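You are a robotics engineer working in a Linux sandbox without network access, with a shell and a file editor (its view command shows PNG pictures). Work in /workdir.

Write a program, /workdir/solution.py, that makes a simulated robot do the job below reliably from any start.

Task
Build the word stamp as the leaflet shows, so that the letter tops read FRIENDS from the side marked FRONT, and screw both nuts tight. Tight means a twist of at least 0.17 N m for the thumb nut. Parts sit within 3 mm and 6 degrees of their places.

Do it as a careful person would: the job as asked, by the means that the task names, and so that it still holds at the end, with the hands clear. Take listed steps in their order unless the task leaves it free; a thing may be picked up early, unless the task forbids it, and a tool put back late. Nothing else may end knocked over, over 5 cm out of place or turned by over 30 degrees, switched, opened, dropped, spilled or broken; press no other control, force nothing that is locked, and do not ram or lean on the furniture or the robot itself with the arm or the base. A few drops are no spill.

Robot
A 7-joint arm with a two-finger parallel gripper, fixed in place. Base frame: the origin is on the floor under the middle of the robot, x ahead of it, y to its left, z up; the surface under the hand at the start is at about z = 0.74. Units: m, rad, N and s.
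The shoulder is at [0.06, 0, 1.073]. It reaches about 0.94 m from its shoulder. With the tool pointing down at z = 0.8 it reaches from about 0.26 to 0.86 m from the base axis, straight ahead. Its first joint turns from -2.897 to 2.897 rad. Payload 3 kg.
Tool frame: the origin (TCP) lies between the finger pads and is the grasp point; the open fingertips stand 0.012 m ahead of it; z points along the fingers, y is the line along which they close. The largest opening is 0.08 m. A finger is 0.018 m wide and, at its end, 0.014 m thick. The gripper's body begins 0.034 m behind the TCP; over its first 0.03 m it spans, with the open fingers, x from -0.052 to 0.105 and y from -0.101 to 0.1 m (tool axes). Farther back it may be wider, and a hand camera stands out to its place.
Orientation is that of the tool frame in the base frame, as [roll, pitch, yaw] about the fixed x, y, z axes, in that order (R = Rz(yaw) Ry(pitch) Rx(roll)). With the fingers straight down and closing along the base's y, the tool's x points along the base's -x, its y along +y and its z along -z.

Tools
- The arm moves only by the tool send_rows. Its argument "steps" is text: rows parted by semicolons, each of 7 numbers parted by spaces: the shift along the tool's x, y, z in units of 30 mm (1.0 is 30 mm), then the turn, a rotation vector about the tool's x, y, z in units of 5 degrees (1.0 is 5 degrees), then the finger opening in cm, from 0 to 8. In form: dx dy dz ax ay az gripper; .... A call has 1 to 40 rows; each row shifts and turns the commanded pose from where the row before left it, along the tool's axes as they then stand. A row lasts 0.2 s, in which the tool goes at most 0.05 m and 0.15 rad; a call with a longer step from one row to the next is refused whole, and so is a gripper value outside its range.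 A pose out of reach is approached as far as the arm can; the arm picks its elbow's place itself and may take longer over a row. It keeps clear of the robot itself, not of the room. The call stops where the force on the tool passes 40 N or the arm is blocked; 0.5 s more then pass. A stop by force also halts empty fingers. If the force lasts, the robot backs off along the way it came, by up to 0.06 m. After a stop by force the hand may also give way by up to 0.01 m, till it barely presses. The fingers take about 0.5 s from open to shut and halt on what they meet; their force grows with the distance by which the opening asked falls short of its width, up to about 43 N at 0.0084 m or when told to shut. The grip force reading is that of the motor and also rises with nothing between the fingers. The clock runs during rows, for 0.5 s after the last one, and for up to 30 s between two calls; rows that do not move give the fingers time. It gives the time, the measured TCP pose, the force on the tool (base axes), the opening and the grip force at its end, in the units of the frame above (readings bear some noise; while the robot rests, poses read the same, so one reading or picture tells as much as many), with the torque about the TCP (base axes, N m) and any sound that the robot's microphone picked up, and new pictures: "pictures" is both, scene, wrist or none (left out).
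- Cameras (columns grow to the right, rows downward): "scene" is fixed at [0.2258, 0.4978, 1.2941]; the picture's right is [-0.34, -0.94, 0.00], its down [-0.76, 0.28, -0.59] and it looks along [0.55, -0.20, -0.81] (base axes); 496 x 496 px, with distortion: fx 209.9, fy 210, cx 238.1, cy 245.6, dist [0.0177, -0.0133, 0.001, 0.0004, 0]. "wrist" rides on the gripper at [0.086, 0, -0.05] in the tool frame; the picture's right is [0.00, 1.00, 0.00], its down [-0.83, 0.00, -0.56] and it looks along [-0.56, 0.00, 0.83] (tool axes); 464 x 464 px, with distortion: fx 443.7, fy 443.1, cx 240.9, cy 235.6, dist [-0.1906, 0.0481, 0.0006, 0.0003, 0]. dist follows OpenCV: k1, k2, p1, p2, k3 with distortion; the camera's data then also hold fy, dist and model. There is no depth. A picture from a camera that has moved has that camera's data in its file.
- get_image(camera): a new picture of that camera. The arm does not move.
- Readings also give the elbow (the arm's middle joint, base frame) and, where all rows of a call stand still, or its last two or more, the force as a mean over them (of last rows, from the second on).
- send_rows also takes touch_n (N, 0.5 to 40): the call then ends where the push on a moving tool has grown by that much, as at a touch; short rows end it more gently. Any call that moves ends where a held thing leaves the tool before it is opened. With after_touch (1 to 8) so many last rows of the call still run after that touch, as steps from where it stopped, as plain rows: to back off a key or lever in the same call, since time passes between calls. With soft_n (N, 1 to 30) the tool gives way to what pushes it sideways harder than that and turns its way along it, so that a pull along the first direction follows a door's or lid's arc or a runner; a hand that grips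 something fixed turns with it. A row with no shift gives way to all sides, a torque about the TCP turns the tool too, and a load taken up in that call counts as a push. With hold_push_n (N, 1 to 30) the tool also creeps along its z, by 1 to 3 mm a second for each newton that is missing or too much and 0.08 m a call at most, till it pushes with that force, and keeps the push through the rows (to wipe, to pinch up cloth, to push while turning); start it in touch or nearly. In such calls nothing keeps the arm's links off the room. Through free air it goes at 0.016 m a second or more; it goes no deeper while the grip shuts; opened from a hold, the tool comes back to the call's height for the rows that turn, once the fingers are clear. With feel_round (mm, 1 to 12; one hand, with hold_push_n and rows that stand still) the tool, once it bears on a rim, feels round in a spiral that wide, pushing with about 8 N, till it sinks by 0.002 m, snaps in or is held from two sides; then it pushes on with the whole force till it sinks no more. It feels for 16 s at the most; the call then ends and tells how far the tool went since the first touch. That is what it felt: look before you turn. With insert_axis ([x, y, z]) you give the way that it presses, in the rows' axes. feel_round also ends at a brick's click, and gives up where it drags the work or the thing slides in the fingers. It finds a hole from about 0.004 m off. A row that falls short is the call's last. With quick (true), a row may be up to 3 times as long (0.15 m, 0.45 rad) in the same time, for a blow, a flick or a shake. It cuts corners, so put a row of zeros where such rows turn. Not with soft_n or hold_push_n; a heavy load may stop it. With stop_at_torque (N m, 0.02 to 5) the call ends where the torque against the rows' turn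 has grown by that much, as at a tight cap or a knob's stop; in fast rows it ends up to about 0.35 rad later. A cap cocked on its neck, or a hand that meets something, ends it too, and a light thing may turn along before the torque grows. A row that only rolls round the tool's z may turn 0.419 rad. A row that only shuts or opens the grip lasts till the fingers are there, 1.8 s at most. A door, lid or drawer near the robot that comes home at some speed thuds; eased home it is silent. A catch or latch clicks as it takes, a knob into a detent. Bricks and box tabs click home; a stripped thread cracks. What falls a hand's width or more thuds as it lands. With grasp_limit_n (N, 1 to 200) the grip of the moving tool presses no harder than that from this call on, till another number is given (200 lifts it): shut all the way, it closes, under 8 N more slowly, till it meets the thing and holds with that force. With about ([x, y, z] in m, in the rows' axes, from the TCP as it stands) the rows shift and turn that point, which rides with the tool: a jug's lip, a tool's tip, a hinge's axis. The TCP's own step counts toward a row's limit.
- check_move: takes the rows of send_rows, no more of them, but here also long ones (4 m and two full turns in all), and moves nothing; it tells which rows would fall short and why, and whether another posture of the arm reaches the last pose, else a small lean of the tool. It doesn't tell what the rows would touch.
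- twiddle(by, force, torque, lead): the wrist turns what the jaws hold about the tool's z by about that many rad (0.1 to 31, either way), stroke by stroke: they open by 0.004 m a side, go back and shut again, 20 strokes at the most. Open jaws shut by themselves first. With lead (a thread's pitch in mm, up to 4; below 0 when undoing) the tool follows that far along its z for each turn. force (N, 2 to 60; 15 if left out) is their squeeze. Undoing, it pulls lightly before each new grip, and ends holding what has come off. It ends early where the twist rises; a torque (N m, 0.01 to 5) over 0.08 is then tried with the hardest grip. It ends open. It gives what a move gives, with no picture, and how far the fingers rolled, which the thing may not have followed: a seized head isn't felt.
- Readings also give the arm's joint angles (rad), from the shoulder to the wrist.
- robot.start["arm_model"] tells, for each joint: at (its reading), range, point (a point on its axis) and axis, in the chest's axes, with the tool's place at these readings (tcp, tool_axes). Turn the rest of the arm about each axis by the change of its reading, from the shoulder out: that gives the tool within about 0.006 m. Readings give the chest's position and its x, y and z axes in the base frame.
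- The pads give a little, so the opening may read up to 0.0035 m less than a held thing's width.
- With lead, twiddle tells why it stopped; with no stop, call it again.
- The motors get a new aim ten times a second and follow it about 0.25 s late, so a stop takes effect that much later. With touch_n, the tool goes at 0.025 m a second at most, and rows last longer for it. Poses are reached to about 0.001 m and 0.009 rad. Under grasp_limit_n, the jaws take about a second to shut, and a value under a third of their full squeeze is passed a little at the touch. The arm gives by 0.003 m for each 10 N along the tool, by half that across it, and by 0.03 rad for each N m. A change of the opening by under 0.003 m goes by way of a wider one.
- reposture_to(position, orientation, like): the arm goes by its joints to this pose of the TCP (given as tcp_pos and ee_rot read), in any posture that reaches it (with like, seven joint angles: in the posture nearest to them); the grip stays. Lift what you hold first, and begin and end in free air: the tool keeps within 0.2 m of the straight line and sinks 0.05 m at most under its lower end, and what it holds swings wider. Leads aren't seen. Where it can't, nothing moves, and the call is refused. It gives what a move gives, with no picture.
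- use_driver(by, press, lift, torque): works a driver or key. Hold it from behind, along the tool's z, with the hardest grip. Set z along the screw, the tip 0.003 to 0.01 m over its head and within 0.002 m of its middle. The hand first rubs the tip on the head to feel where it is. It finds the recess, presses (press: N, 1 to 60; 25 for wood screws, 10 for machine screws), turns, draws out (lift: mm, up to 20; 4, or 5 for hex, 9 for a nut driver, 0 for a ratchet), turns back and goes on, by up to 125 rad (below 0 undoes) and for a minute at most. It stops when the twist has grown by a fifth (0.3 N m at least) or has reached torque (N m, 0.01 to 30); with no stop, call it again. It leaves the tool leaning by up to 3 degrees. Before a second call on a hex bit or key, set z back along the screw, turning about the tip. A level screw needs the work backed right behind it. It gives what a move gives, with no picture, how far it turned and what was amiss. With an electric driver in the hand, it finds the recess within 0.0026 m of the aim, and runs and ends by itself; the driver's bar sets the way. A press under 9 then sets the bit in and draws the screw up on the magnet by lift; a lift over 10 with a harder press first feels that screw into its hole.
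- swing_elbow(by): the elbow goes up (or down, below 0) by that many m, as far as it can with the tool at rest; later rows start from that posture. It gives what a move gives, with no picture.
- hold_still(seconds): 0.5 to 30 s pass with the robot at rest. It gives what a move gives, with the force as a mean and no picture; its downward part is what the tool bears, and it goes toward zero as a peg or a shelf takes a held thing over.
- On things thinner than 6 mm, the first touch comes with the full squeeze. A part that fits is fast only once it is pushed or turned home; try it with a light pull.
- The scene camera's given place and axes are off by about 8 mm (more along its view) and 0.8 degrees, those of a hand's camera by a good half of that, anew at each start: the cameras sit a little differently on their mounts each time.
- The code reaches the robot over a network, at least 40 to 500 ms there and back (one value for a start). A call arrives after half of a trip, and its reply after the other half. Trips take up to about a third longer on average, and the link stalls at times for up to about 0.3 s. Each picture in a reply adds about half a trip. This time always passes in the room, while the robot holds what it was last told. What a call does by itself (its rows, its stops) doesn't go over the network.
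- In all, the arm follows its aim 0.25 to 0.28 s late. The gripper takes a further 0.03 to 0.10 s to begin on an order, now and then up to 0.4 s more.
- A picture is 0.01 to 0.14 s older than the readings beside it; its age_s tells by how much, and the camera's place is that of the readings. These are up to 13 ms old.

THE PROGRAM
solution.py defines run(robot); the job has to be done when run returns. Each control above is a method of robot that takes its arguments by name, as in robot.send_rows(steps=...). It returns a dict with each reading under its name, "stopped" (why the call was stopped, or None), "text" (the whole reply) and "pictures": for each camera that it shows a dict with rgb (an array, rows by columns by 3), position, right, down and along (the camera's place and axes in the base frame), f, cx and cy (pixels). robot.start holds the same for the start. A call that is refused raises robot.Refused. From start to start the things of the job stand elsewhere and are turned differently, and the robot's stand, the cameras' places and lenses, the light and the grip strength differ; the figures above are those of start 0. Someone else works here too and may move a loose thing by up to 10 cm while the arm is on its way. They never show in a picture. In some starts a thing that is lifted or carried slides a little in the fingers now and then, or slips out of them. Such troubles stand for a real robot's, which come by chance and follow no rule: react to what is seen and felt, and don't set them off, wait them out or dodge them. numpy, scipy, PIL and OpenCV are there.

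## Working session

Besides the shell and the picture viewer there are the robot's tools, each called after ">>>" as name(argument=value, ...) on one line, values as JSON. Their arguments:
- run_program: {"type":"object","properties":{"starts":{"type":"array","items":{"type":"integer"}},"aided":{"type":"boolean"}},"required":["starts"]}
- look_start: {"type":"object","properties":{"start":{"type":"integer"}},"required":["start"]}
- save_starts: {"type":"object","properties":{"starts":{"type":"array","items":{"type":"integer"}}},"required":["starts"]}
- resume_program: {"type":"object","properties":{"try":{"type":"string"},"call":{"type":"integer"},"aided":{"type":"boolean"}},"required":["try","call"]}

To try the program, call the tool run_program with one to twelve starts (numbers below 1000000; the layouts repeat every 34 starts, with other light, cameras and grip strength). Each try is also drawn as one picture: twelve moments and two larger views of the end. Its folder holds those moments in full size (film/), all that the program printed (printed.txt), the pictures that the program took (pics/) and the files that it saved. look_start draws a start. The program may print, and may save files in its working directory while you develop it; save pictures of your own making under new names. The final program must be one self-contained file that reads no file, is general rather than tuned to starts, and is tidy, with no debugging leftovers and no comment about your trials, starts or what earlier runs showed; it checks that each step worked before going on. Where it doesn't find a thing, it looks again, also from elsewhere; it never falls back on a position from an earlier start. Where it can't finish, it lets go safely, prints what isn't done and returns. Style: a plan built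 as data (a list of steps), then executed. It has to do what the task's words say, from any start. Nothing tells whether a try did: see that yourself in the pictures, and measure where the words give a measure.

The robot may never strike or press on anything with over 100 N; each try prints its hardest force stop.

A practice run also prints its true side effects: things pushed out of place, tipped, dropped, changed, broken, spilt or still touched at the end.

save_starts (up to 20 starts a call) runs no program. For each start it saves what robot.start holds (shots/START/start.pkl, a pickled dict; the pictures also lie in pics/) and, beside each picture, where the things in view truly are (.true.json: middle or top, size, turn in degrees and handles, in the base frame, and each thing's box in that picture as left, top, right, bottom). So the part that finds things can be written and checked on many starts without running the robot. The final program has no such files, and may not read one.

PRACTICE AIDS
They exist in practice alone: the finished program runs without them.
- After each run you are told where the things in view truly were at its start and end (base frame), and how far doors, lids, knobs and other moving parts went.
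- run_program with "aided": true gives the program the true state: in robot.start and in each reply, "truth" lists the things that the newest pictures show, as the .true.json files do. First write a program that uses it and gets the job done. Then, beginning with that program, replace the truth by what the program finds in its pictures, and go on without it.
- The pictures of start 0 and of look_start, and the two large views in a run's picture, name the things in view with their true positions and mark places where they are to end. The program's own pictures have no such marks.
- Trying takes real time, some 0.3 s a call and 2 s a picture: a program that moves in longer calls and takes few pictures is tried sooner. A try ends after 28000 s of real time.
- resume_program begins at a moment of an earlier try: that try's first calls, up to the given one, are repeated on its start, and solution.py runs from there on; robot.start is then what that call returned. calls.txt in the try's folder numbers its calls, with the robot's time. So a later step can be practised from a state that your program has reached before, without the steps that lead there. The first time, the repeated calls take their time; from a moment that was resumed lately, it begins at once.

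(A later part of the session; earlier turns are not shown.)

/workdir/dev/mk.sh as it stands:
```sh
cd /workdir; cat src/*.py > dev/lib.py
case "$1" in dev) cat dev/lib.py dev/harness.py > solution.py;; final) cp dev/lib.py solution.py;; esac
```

```bash
cd /workdir; cat src/g_hold.py src/h_steps.py
```

```text
# ---------------------------------------------------------------- choosing a hold

STANDOFF = 0.045
LEANINGS = np.array([hand_pose((0, 0, 0), 0, lean) @ shift(aside, 0, -back) for lean, back, aside in product(
    range(-180, 180, 5), (0.003, 0.006, 0.009, 0.012), (-0.008, -0.004, 0, 0.004, 0.008))])


@dataclass
class Hold:
    """A grip: the tool's pose in the part's frame, the width held, the opening to come with, how the part
    rests when laid aside from it (z from the table), and whether the part can be fitted from it."""
    cost: float
    tool: np.ndarray
    width: float
    opening: float
    rest: np.ndarray
    fits: bool = False


def resting(part, up):
    """A part's pose on a floor at z = 0 with one of its directions pointing up."""
    return shift(z=-apply(raising(up), part.corners)[:, 2].min()) @ raising(up)


@lru_cache
def hand_hull(opening):
    points = np.vstack([HAND_BODY + [0, 0, 0.002], skin(fingers(opening), 1.0)])
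    return points[ConvexHull(points).vertices]


def lowest_of_hand(tools, opening):
    return (tools[:, 2, :3] @ hand_hull(opening).T).min(1) + tools[:, 2, 3]


def carrying_holds(part):
    """The grips with which a part can be taken up as it lies and laid aside, better upright than not."""
    floor = apply(part.pose, part.corners)[:, 2].min()
    for site in part.sites:
        slant = abs(angle_between(part.pose[:3, :3] @ site.frame[:3, 1], UP) - 90)
        if slant > 25:
            continue
        ticks = np.linspace(-0.8, 0.8, 5)
        met = inv(LEANINGS) @ np.array(list(product(ticks * site.face[0], [0], ticks * site.face[1], [1]))).T
        cover = np.mean((abs(met[:, 0]) < 0.0085) & (abs(met[:, 2]) < 0.011), 1)
        tools, opening = site.frame @ LEANINGS, site.width + site.skew + 0.014
        lean = angle_between((part.pose @ tools)[:, :3, 2], -UP)
        fine = (cover > 0.3) & (lean < 62) & (lowest_of_hand(part.pose @ tools, opening) > floor + 0.0015)
        costs = 4 + site.cost + 4 * (1 - cover) + lean / 60 + slant / 8 + 30 * abs(inv(LEANINGS)[:, 0, 3])
        for up in [UP] if part.long or site.skew else [sign * site.frame[:3, k] for k in (0, 2) for sign in (-1, 1)]:
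            rest = resting(part, up)
            drop = np.maximum(0.003 - lowest_of_hand(rest @ tools, opening), 0)
            steep = angle_between((rest @ tools)[:, :3, 2], -UP)
            for k in np.flatnonzero(fine & (steep < 62) & (drop <= (0 if up[2] > 0.9 else 0.006))):
                cost = costs[k] + 6 * (1 - up[2]) + steep[k] / 120 + 300 * drop[k]
                yield Hold(cost, tools[k], site.width, opening, shift(z=drop[k]) @ rest)


def fitting_holds(part):
    """The grips from which a part can be fitted; there are none unless it stands upright."""
    width = part.sites[0].width
    upright = angle_between(part.pose[:3, 2], UP) < 15
    return [Hold(cost, tool, width, width + 0.014, resting(part, UP), True) for tool, cost in part.fitting if upright]


def clearance(bench, part, hold, boxes):
    """The room that the hand has to come in and grip a part, and how deep it dips into cloth."""
    tool, points, floors = part.pose @ hold.tool, hand_points(round(hold.opening, 4)), [TABLE, BOARD]
    checks = [(0, points[len(HAND_BODY) + len(HAND_NECK):], floors, 0), (0, HAND_BODY, floors + part.boxes(), 0.002),
              (0, HAND_NECK, floors, 0.01), *[(back, points, [], 0) for back in (0.012, 0.026, STANDOFF)]]
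    room = np.inf
    for back, some, more, margin in checks:
        room = min(room, distance(apply(tool @ shift(z=-back), some), boxes + more) - margin)
        if room <= 0:
            return room, 0
    points = apply(tool, points)
    return room, max((on_map(bench.cloths, points) - points[:, 2]).max() + 0.003, 0)


def seat_for(part, hold):
    """The part's seat; the bar and the nuts, which fit several ways round, are turned to suit the hand."""
    facing = heading_of(-hold.tool[:, 0])
    return part.seat @ turn("z", 0 if part.letter else 180 * (abs(facing) < 90) if part.long else 90 - facing)


def spot_for(bench, part, hold):
    """A pose on the free table in front of the board in which a part can be laid aside and taken up again."""
    base, laid = inv(bench.arm.place)[:2, 3], replace(part, pose=hold.rest)
    onward = min(fitting_holds(laid) or carrying_holds(laid), key=lambda h: h.cost)
    spots = sorted(product(np.arange(-0.48, 0.4, 0.04), (-0.17, -0.21, -0.25)), key=lambda p: abs(norm(p - base) - 0.57))
    others, outline = [*bench.part_boxes(part), (BOARD[0] @ shift(y=0.02), BOARD[1])], skin(part.shape, 0.01)
    poses = [shift(x, y, TABLE_Z) @ turn("z", yaw) @ hold.rest for x, y in spots for yaw in range(0, 360, 30)]
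    poses = [T for T in poses if apply(T, outline)[:, 1].min() > -0.33 and distance(apply(T, outline), others) >= 0.05][:180]
    strain = np.arange(len(poses)) / 150
    for grip, height in product((hold, onward), (0, 0.09)) if poses else ():
        q, reached = bench.arm.solve(shift(z=height) @ np.array(poses) @ grip.tool)
        strain += np.where(reached, abs(q[:, 4]) / 2 + abs(q[:, 5] - 0.9) + abs(q[:, 6] + 0.8) / 4, np.inf) / 4
    boxes = bench.obstacles(part) + [BOARD]
    for k in np.argsort(strain)[:np.isfinite(strain).sum()]:
        if all(distance(apply(poses[k] @ grip.tool, hand_points(round(grip.opening, 4))), boxes) > 0.015 for grip in (hold, onward)):
            return poses[k]
    raise Trouble(f"there is no room to lay the {part.name} aside")


def choose_hold(bench, part, to_fit, ignoring=None):
    """The best grip that the arm reaches and has room for, unlike those that came to nothing; or None."""
    holds = [*carrying_holds(part), *(fitting_holds(part) if to_fit else [])]
    holds += [replace(hold, cost=hold.cost + 0.6, opening=hold.opening - 0.007) for hold in holds]
    holds.sort(key=lambda hold: hold.cost)
    boxes, best, least = bench.obstacles(part, ignoring), None, np.inf
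    for first in range(0, len(holds), 150):
        batch = [hold for hold in holds[first:first + 150] if hold.cost < least]
        if not batch:
            break
        joints, reached = bench.arm.solve([part.pose @ hold.tool for hold in batch])
        for hold, q in compress(zip(batch, joints), reached):
            tool = part.pose @ hold.tool
            cost = hold.cost + 3 * max(0.25 - abs(q[5]), 0) + 4 * max(abs(q[2]) - 0.4, 0)
            cost += sum(2 for T in bench.failed if norm((T - tool)[:3, 3]) < 0.015 and norm(rotvec(inv(T) @ tool)) < 0.3)
            room, dip = clearance(bench, part, hold, boxes) if cost < least else (0, 0)
            cost += 500 * max(0.004 - room, 0) + min(800 * dip, 12 + 100 * dip)
            if room > 0.0012 and cost < least:
                before = tool @ shift(z=-STANDOFF)
                stops = [before, shift(z=0.06) @ before, shift(z=0.09) @ tool] + [seat_for(part, hold) @ hold.tool] * hold.fits
                if bench.arm.solve(stops)[1].all():
                    best, least = replace(hold, cost=cost), cost
    return best


# ---------------------------------------------------------------- handling parts

def let_go(bench, opening):
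    """Opens the fingers and draws them back along their own line."""
    bench.arm.grip(opening)
    bench.held = None
    bench.arm.move(bench.arm.tool @ shift(z=-STANDOFF), 0.01)


def pick_up(bench, part, hold):
    arm, seen = bench.arm, part.pose
    bench.failed.append(seen @ hold.tool)
    bench.rise()
    arm.grip(hold.opening)
    bench.descend_to(seen @ hold.tool @ shift(z=-STANDOFF))
    part.pose = follow(arm.look(), part, bench.blockers(part))
    if part.pose is None or norm(apply(part.pose, part.corners) - apply(seen, part.corners), axis=1).max() > 0.004:
        bench.examine(part, seen)
        raise Trouble(f"the {part.name} is not where it was seen")
    tool, part.pose = part.pose @ hold.tool, None
    stopped = arm.move(tool, 0.004, touch_n=3) or arm.settle(tool) or norm((arm.tool - tool)[:3, 3]) > 0.002
    if not stopped:
        arm.grip(0)
    if stopped or not hold.width - 0.0035 < arm.gap < hold.opening - 0.004:
        let_go(bench, hold.opening)
        bench.examine(part, seen)
        raise Trouble(f"the fingers did not get hold of the {part.name}")
    miss = inv(tool) @ arm.tool
    bench.held, bench.hold, bench.failed = part, replace(hold, tool=hold.tool @ shift(miss[0, 3], 0, miss[2, 3])), []
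    arm.look()
    arm.nudge((0, 0, 0.02), 0.005)
    bench.rise()


def put_down(bench):
    arm, part, hold = bench.arm, bench.held, bench.hold
    spot = spot_for(bench, part, hold)
    tool = spot @ hold.tool
    bench.travel(bench.raised(tool))
    if not arm.move(shift(z=0.015) @ tool, 0.005, touch_n=3):
        arm.settle(shift(z=0.015) @ tool)
        arm.nudge((0, 0, -0.0165), 0.0015, touch_n=2)
    bench.check_load()
    let_go(bench, hold.opening)
    bench.examine(part, spot, 3)


def make_way(bench, part):
    """Lays aside a loose part that keeps the hand from another."""
    outline = skin(part.boxes(), 0.01)
    loose = [other for other in bench.parts.values() if other is not part and other.pose is not None and not other.fitted]
    for other in sorted(loose, key=lambda p: norm(outline[:, None] - skin(p.boxes(), 0.02), axis=-1).min())[:2]:
        if hold := choose_hold(bench, other, False):
            pick_up(bench, other, hold)
            return put_down(bench)
    bench.examine(part, part.pose)
    raise Trouble(f"the hand can't get at the {part.name}")


def insert(bench):
    """Lowers the held part into its socket or over its stud, and lets it go there."""
    arm, part = bench.arm, bench.held
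    travel = (0 if part.letter else STUD_TOP) - apply(part.seat, part.corners)[:, 2].min()

    def tool(height):
        return shift(z=height) @ seat_for(part, bench.hold) @ bench.hold.tool

    def depth():
        return (tool(travel) - arm.tool)[2, 3]

    bench.travel(bench.raised(tool(travel + 0.04)))
    if not bench.relocate(arm.look(), 0.012):
        raise BoardMoved("the letter frame is not where it was seen")
    for _ in range(2):
        if not arm.move(tool(travel + 0.008), 0.005, touch_n=3):
            arm.settle(tool(travel + 0.008))
        bench.relocate(arm.look(), 0.002)
        arm.settle(tool(travel + 0.008))
        arm.nudge((0, 0, -travel - 0.009), 0.002, touch_n=3)
        if depth() < 0.5 * travel:
            arm.feel(0.004)
        bench.check_load()
        if depth() > 0.45 * travel:
            arm.look()
            part.pose = seat_for(part, bench.hold)
            return let_go(bench, bench.hold.opening - 0.004)
        arm.nudge((0, 0, 0.015))
    raise Trouble(f"the {part.name} does not go into its place")


def inspect(bench, part):
    """Looks at a part in its place. Gives how far it stands over its pose there, or None if it isn't seen."""
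    board_seen = False
    for heading in (90, 50, 130):
        view = bench.look_at(apply(part.pose, part.middle) * [0.8, 1, 1], 0.28 if part.long else 0.2, heading, 0)
        if bench.relocate(view, 0.012):
            board_seen, spreads = True, [0.0004, 0.0004, 0.004, 0.01, 0.01, 0.003]
            T, share = refine([view], part.pieces, part.pose, spreads, bench.blockers(part))
            if shows([view], part, T, share) and angle_between(T[:3, 2], UP) < 5:
                return (T - part.pose)[2, 3]
    if not board_seen:
        raise BoardMoved("the letter frame is not where it was seen")
    return None


def check_seat(bench, part):
    """Notes whether a part sits in its place, and if not, how it lies."""
    height = inspect(bench, part)
    part.fitted = height is not None and height < 0.003
    if not part.fitted:
        bench.examine(part, part.pose, 3)


def reach_nut(bench, nut, heading):
    """Brings the open fingers round a nut on its stud. Gives the tool's pose there."""
    tool = hand_pose(nut.pose[:3, 3] + 0.001 * UP, heading)
    bench.rise()
    bench.arm.grip(0.036)
    bench.descend_to(tool)
    bench.arm.settle(tool)
    return tool


def leave_nut(bench, nut, turns):
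    """Lets go of a nut that was given some turns, and measures its new height."""
    let_go(bench, 0.036)
    nut.pose = shift(z=-min(turns * THREAD_PITCH, nut_gap(nut))) @ nut.pose
    height = inspect(bench, nut)
    if height is None:
        raise Trouble(f"the {nut.name} is not seen on its stud")
    nut.pose = shift(z=height) @ nut.pose


def nut_gap(nut):
    """How far a nut is from the bar."""
    return nut.pose[2, 3] - NUT_HEIGHT - BAR_TOP


# ---------------------------------------------------------------- the steps

FRAME_LEVEL = 0.74 - TABLE_Z
CALIBRATION = [(0, 45), (0, -15), (90, 10), (180, -15), (180, 45)]
SNUG, TIGHT = 0.1, 0.25


def overviews(bench):
    """Pictures of the room in the base frame: the scene camera's, then the hand's from all round."""
    yield View(bench.robot.get_image(camera="scene")["pictures"]["scene"])
    for bearing in (0, 35, 70, -35, -70):
        bench.arm.place = turn("z", bearing - 90) @ shift(0, 0.62, FRAME_LEVEL)
        yield View(bench.look_at((0, 0, 0), 0.55, 90, 20).picture)


def find_frame(bench):
    """Sets the bench frame on the letter frame and calibrates the hand's camera on it."""
    arm = bench.arm
    arm.look()
    for overview in overviews(bench):
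        arm.place, score = find_board(overview, FRAME_LEVEL + BOARD_Z)
        if score > 0.15:
            arm.white = white_point([bench.look_at((0, -0.03, 0), 0.42, 90, 30)])
            T, share = fit_board(arm.look(), 0.04)
            if share > 0.4:
                arm.place = arm.place @ shift(*T[:2, 3]) @ turn("z", heading_of(T[:, 0]))
                views = [bench.look_at((0, 0, 0), 0.25, *side) for side in CALIBRATION]
                place, mount, share = calibrate(views, arm.place, arm.mount, 0.003)
                if share > 0.6:
                    arm.place, arm.mount = place, mount
                    return
    raise Trouble("can't find the letter frame")


def take_stock(bench):
    views = bench.survey()
    bench.leaflet = find_leaflet(views) or bench.leaflet
    bench.cloths, bench.spares = find_cloths(views), find_spares(views)
    loose = [part for part in bench.parts.values() if not part.fitted and part is not bench.held]
    for part in loose:
        part.pose = None
    bench.find(loose, views)


def fit(bench, name):
    """Brings a part to its place; one that lies awkwardly is first laid aside to be gripped anew."""
    part = bench.parts[name]
    for _ in range(7):
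        if part.pose is None:
            bench.find([part])
        hold = choose_hold(bench, part, True)
        if hold is None:
            make_way(bench, part)
            continue
        pick_up(bench, part, hold)
        if not hold.fits:
            put_down(bench)
            continue
        insert(bench)
        check_seat(bench, part)
        if part.fitted:
            return
    raise Trouble(f"the {name} does not sit in its place")


def proofread(bench):
    """Checks every letter before the bar covers them, and sets anew any that is amiss."""
    for peg in (bench.parts[f"peg {letter}"] for letter in WORD):
        if peg.fitted:
            check_seat(bench, peg)
        if not peg.fitted:
            fit(bench, peg.name)


def run_down(bench, *names):
    """Turns the nuts in turn till both are just over the bar, which one nut alone would tip."""
    for _ in range(12):
        nut = max((bench.parts[name] for name in names), key=nut_gap)
        turns = min(nut_gap(nut) / THREAD_PITCH - 1, 2.45)
        if turns < 0.6:
            return
        reach_nut(bench, nut, 90)
        bench.arm.twiddle(turns)
        leave_nut(bench, nut, turns)
    raise Trouble("the nuts do not run down their studs")


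def tighten(bench, name, torque):
    """Turns a nut by quarter turns till it resists with the torque."""
    arm, nut = bench.arm, bench.parts[name]
    tool = reach_nut(bench, nut, 135)
    for stroke in range(10):
        arm.grip(0)
        tight = arm.gap > nut.sites[0].width - 0.0035 and arm.wrench(90, torque)
        if tight:
            arm.twist_felt()
            break
        arm.grip(0.03)
        arm.settle(tool)
    leave_nut(bench, nut, stroke / 4)
    if not tight or nut_gap(nut) > 0.0025:
        raise Trouble(f"the {name} does not come tight on the bar")


def withdraw(bench):
    """Lays aside what is held and takes the hand well clear."""
    if bench.held is not None:
        put_down(bench)
    bench.look_at((0, 0, 0), 0.38, 90, 10)


PLAN = [
    ("find the letter frame", find_frame),
    ("find the loose parts", take_stock),
    *[(f"set peg {letter} in its socket", fit, f"peg {letter}") for letter in WORD],
    ("read the word", proofread),
    ("lay the handle bar over the studs", fit, "handle bar"),
    ("put the left nut on its stud", fit, "left nut"),
    ("put the right nut on its stud", fit, "right nut"),
    ("run the nuts down", run_down, "left nut", "right nut"),
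    ("draw the left nut snug", tighten, "left nut", SNUG),
    ("tighten the right nut", tighten, "right nut", TIGHT),
    ("tighten the left nut", tighten, "left nut", TIGHT),
    ("try the right nut again", tighten, "right nut", TIGHT),
    ("take the hand clear", withdraw),
]


def carry_out(bench, title, action, *arguments, tries=8):
    """Runs a step till it has worked, each time from empty fingers. Tells whether it has."""
    lost = False
    for _ in range(tries):
        try:
            if lost:
                find_frame(bench)
                take_stock(bench)
                lost = False
            if bench.held is not None:
                put_down(bench)
            action(bench, *arguments)
            return True
        except (Trouble, bench.robot.Refused) as trouble:
            lost = lost or isinstance(trouble, BoardMoved)
            print(f"{title}: {trouble}")
    return False


def run(robot):
    bench = Bench(robot)
    for number, step in enumerate(PLAN):
        if not carry_out(bench, *step):
            carry_out(bench, *PLAN[-1], tries=2)
            print("Not done: " + "; ".join(title for title, *_ in PLAN[number:-1] or PLAN[-1:]))
            return
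    print("The stamp reads FRIENDS and both nuts are tight.")
```

```bash
cd /workdir; cat dev/harness.py dev/ed.py dev/lg.sh dev/ins.py
```

```text
# ================= dev harness
import pickle, time, traceback, builtins
def _install():
    G=globals(); out=open('log.txt','w'); S=dict(depth=0,bench=None,npic=0,truth={},pics=[],last=None)
    def say(*a): builtins.print(f"{S['bench'].arm.state['time_s'] if S['bench'] else 0:7.1f} "+' '*S['depth']+' '.join(str(x) for x in a),file=out,flush=True)
    def fmt(x):
        if isinstance(x,Part): return x.name
        if isinstance(x,Hold): 
            return f"Hold(c{x.cost:.1f} w{x.width*1e3:.0f} o{x.opening*1e3:.0f} fits{int(x.fits)} rest{angle_between(x.rest[:3,2],UP):.0f} {fmt(x.tool)})"
        if isinstance(x,np.ndarray) and x.shape==(4,4):
            return f"[{x[0,3]*1e3:.1f} {x[1,3]*1e3:.1f} {x[2,3]*1e3:.1f} h{heading_of(x[:,0]):.1f} t{angle_between(x[:3,2],UP):.1f}]"
        if isinstance(x,np.ndarray): return str(np.round(x,4).tolist()) if x.size<8 else '#'
        if isinstance(x,(float,np.floating)): return f'{x:.4f}'
        if isinstance(x,(list,tuple)): return '('+' '.join(map(fmt,x[:4]))+')'
        if isinstance(x,View): return f"v{x.picture.get('n','?')}"
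        if isinstance(x,(Bench,Arm)): return ''
        return str(x)[:90] if x is None or isinstance(x,(str,int,bool,np.bool_)) else '.'
    def true_of(part):
        b=S['bench']; key={'h':'handle bar'}.get(part.name[0]) or (part.pieces[0].paint+' letter peg' if part.letter else 'thumb nut')
        return [t for t in S['last'] or [] if t['name']==key]
    def tfmt(t):
        b=S['bench']; p=apply(inv(b.arm.place),t['centre'])*1e3
        return f"T<{p[0]:.1f} {p[1]:.1f} {p[2]:.1f} y{wrap(t.get('yaw',0)-heading_of(b.arm.place[:,0])):.0f} t{t.get('tilt')}>"
    def centre(part,T): return apply(T,(0,0,-0.0184) if part.letter else (0,0,0.016) if part.long else (0,0,-0.0075))
    def trace(owner,name,enter=True,post=None,show=None):
        f=owner[name] if isinstance(owner,dict) else getattr(owner,name)
        def g(*a,**k):
            args=' '.join(fmt(x) for x in (a if show is None else [a[i] for i in show if i<len(a)]))+' '+' '.join(f'{n}={fmt(v)}' for n,v in k.items())
            if enter: say('>',name,args)
            S['depth']+=1; t0=time.process_time()
            try: r=f(*a,**k)
            except Exception as e:
                S['depth']-=1; say('!',name,repr(e)[:200]); raise
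            S['depth']-=1; dt=time.process_time()-t0
            if not enter or r is not None or post: say('<',name,'' if enter else args,'=',fmt(r),post(r,*a) if post else '',f'{dt:.0f}s' if dt>4 and not enter else '')
            return r
        if isinstance(owner,dict): owner[name]=g
        else: setattr(owner,name,g)
    def state(r,arm,*a):
        s=arm.state; return f"at{fmt(arm.tool)} F{np.round(s['wrist_force'],1).tolist()} gap{s['finger_gap']*1e3:.1f}"
    def cmp(part,T):
        if T is None: return ' '.join(map(tfmt,true_of(part)))
        ts=sorted(true_of(part),key=lambda t:norm(apply(inv(S['bench'].arm.place),t['centre'])-centre(part,T)))[:1]
        return f"c{np.round(centre(part,T)*1e3,1).tolist()} "+' '.join(map(tfmt,ts))
    for n in ('pick_up','put_down','make_way','insert','inspect','leave_nut','let_go'): trace(G,n)
    trace(G,'carry_out',show=(1,))
    trace(G,'choose_hold',False,show=(1,2)); trace(G,'spot_for',False,show=(1,))
    trace(G,'follow',False,lambda r,v,p,b:cmp(p,r),show=(0,1)); trace(G,'recognise',False,lambda r,v,p,*a:cmp(p,r and r[0]),show=(0,1,2))
    def sh(r,views,part,T,share):
        m,w=sum(agreement(v,part.pieces,T) for v in views); return f"agree{m/max(w,1e-9):.2f} read{fmt(lettering(views,part,T) if part.letter else None)} "+cmp(part,T)
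    trace(G,'shows',False,sh,show=(1,2,3))
    trace(G,'find_board',False,show=()); trace(G,'calibrate',False,lambda r,*a:fmt(r[1]),show=()); trace(G,'find_leaflet',False,show=()); trace(G,'find_spares',False,lambda r,*a:len(r),show=())
    def fr(r,v,reach,*a): return ' '.join(tfmt(t) for t in S['last'] or [] if t['name']=='letter frame')
    trace(G,'fit_board',False,fr,show=(0,1))
    trace(Bench,'find',show=()); trace(Bench,'survey')
    trace(Arm,'feel',False,lambda r,arm,*a:state(r,arm))
    trace(Arm,'twiddle',False,lambda r,arm,*a:state(r,arm)+f" {arm.state['stopped']} "+arm.state['text'][-40:].replace('\n',' '))
    trace(Arm,'wrench',False,lambda r,arm,*a:state(r,arm)+f" M{arm.state['moment'][2]} ff{arm.state['finger_force']}"); trace(Arm,'twist_felt',False,lambda r,arm:[arm.robot.hold_still(seconds=2)['moment'][2] for _ in range(3)])
    trace(Arm,'nudge',False,state); trace(Arm,'grip',False,state); trace(Arm,'settle',False,state)
    look=Arm.look
    def look2(arm):
        v=look(arm); S['npic']+=1; v.picture['n']=S['npic']; S['last']=arm.state.get('truth'); b=S['bench']
        rec=dict(picture=v.picture,hand=v.hand,gap=v.gap,place=arm.place,mount=arm.mount,white=arm.white,truth=S['last'],time=arm.state['time_s'],
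                 held=b.held and b.held.name,hold=b.hold and b.hold.tool,parts={n:(p.pose,p.fitted) for n,p in b.parts.items()},why=traceback.extract_stack()[-2].name)
        with open('views.pkl','ab') as f: pickle.dump(rec,f)
        if b.held is not None: say('look',fmt(v),'held',cmp(b.held,arm.tool@inv(b.hold.tool)),fmt(arm.tool@inv(b.hold.tool)))
        for t in S['last'] or []:
            k=t['name']; old=S['truth'].get(k)
            if k!='thumb nut' and old and 'centre' in t and norm(np.array(old['centre'])-t['centre'])>0.003 and not (b.held and true_of(b.held) and k==true_of(b.held)[0]['name']): say('MOVED',k,tfmt(old),tfmt(t))
            S['truth'][k]=t
        return v
    Arm.look=look2
    for n in ('send','swing'):
        def wrapit(f,n):
            def g(arm,*a,**k):
                r=f(arm,*a,**k); snd=arm.state.get('sound') or arm.state.get('sounds')
                if r or snd: say('STOP',n,fmt(r),snd or '',state(r,arm))
                return r
            return g
        setattr(Arm,n,wrapit(getattr(Arm,n),n))
    init=Bench.__init__
    def init2(b,robot): init(b,robot); S['bench']=b
    Bench.__init__=init2
    def pr(*a): say('PRINT',*a); builtins.print(f"{S['bench'].arm.state['time_s']:.0f}",*a)
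    G['print']=pr
    return say
_run=run
def run(robot):
    say=_install()
    try: _run(robot)
    except Exception: say(traceback.format_exc()); raise
def sub(f,a,b):
    f='/workdir/'+f; s=open(f).read(); assert s.count(a)==1,(f,s.count(a),a); open(f,'w').write(s.replace(a,b))
def between(f,a,b,new):
    f='/workdir/'+f; s=open(f).read(); assert s.count(a)==1,(f,a); i=s.index(a); j=s.index(b,i+1) if b else len(s); open(f,'w').write(s[:i]+new+s[j:])
# lg.sh run from to
awk -v a=$2 -v b=$3 '$1+0>=a && $1+0<=b' /workdir/runs/$1/log.txt | sed -e 's/the force on the tool changed by as much as was asked; the commanded po/TOUCH/' -e 's/  */ /g' | grep -v -e '< grip 0.0[38]' -e '> let_go' | cut -c1-${4:-200}
import re,sys,glob,numpy as np
for f in sorted(glob.glob(f'/workdir/runs/{sys.argv[1]}/log.txt')):
    print(f.split('/')[-2]); cur=None
    for l in open(f):
        if '> pick_up' in l: name=re.search(r'pick_up\s+(.*?) Hold',l)[1]; errs=[]; cur=[]; t0=l.split()[0]; ins=False
        if cur is None: continue
        m=re.search(r'look v(\d+) held c\[(.*?)\] T<(\S+) (\S+) (\S+) y(\S+) t(\d+)> \[.* h(\S+) t(\S+)\]',l)
        if m:
            c=np.array(eval(m[2])); t=np.array([float(m[k]) for k in (3,4,5)]); e=t-c; dy=(float(m[6])-float(m[8])+90)%180-90
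            cur.append(f"v{m[1]}({e[0]:.1f},{e[1]:.1f},{e[2]:.1f}"+(f" y{dy:.0f}" if abs(dy)>1.5 and 'nut' not in name else '')+(f" t{m[7]}" if abs(int(m[7])-float(m[9]))>1.5 else '')+")")
        if '> insert' in l: ins=True
        m=re.search(r'< (nudge|feel) .*at\[(\S+) (\S+) (\S+)',l)
        if m and ins: cur.append(f"{m[1][0]}{m[4]}")
        if ins and ('> inspect' in l or '! insert' in l):
            s=' '.join(cur)
            if len(sys.argv)>2 or ' f' in s or ' t' in s or ' y' in s or '!' in l: print(' ',t0,name,s,'!' if '!' in l else '')
            cur=None
```

```bash
cd /workdir; sh dev/mk.sh dev; python3 -c "import ast;ast.parse(open('solution.py').read())"; nproc
```

```text
2
```

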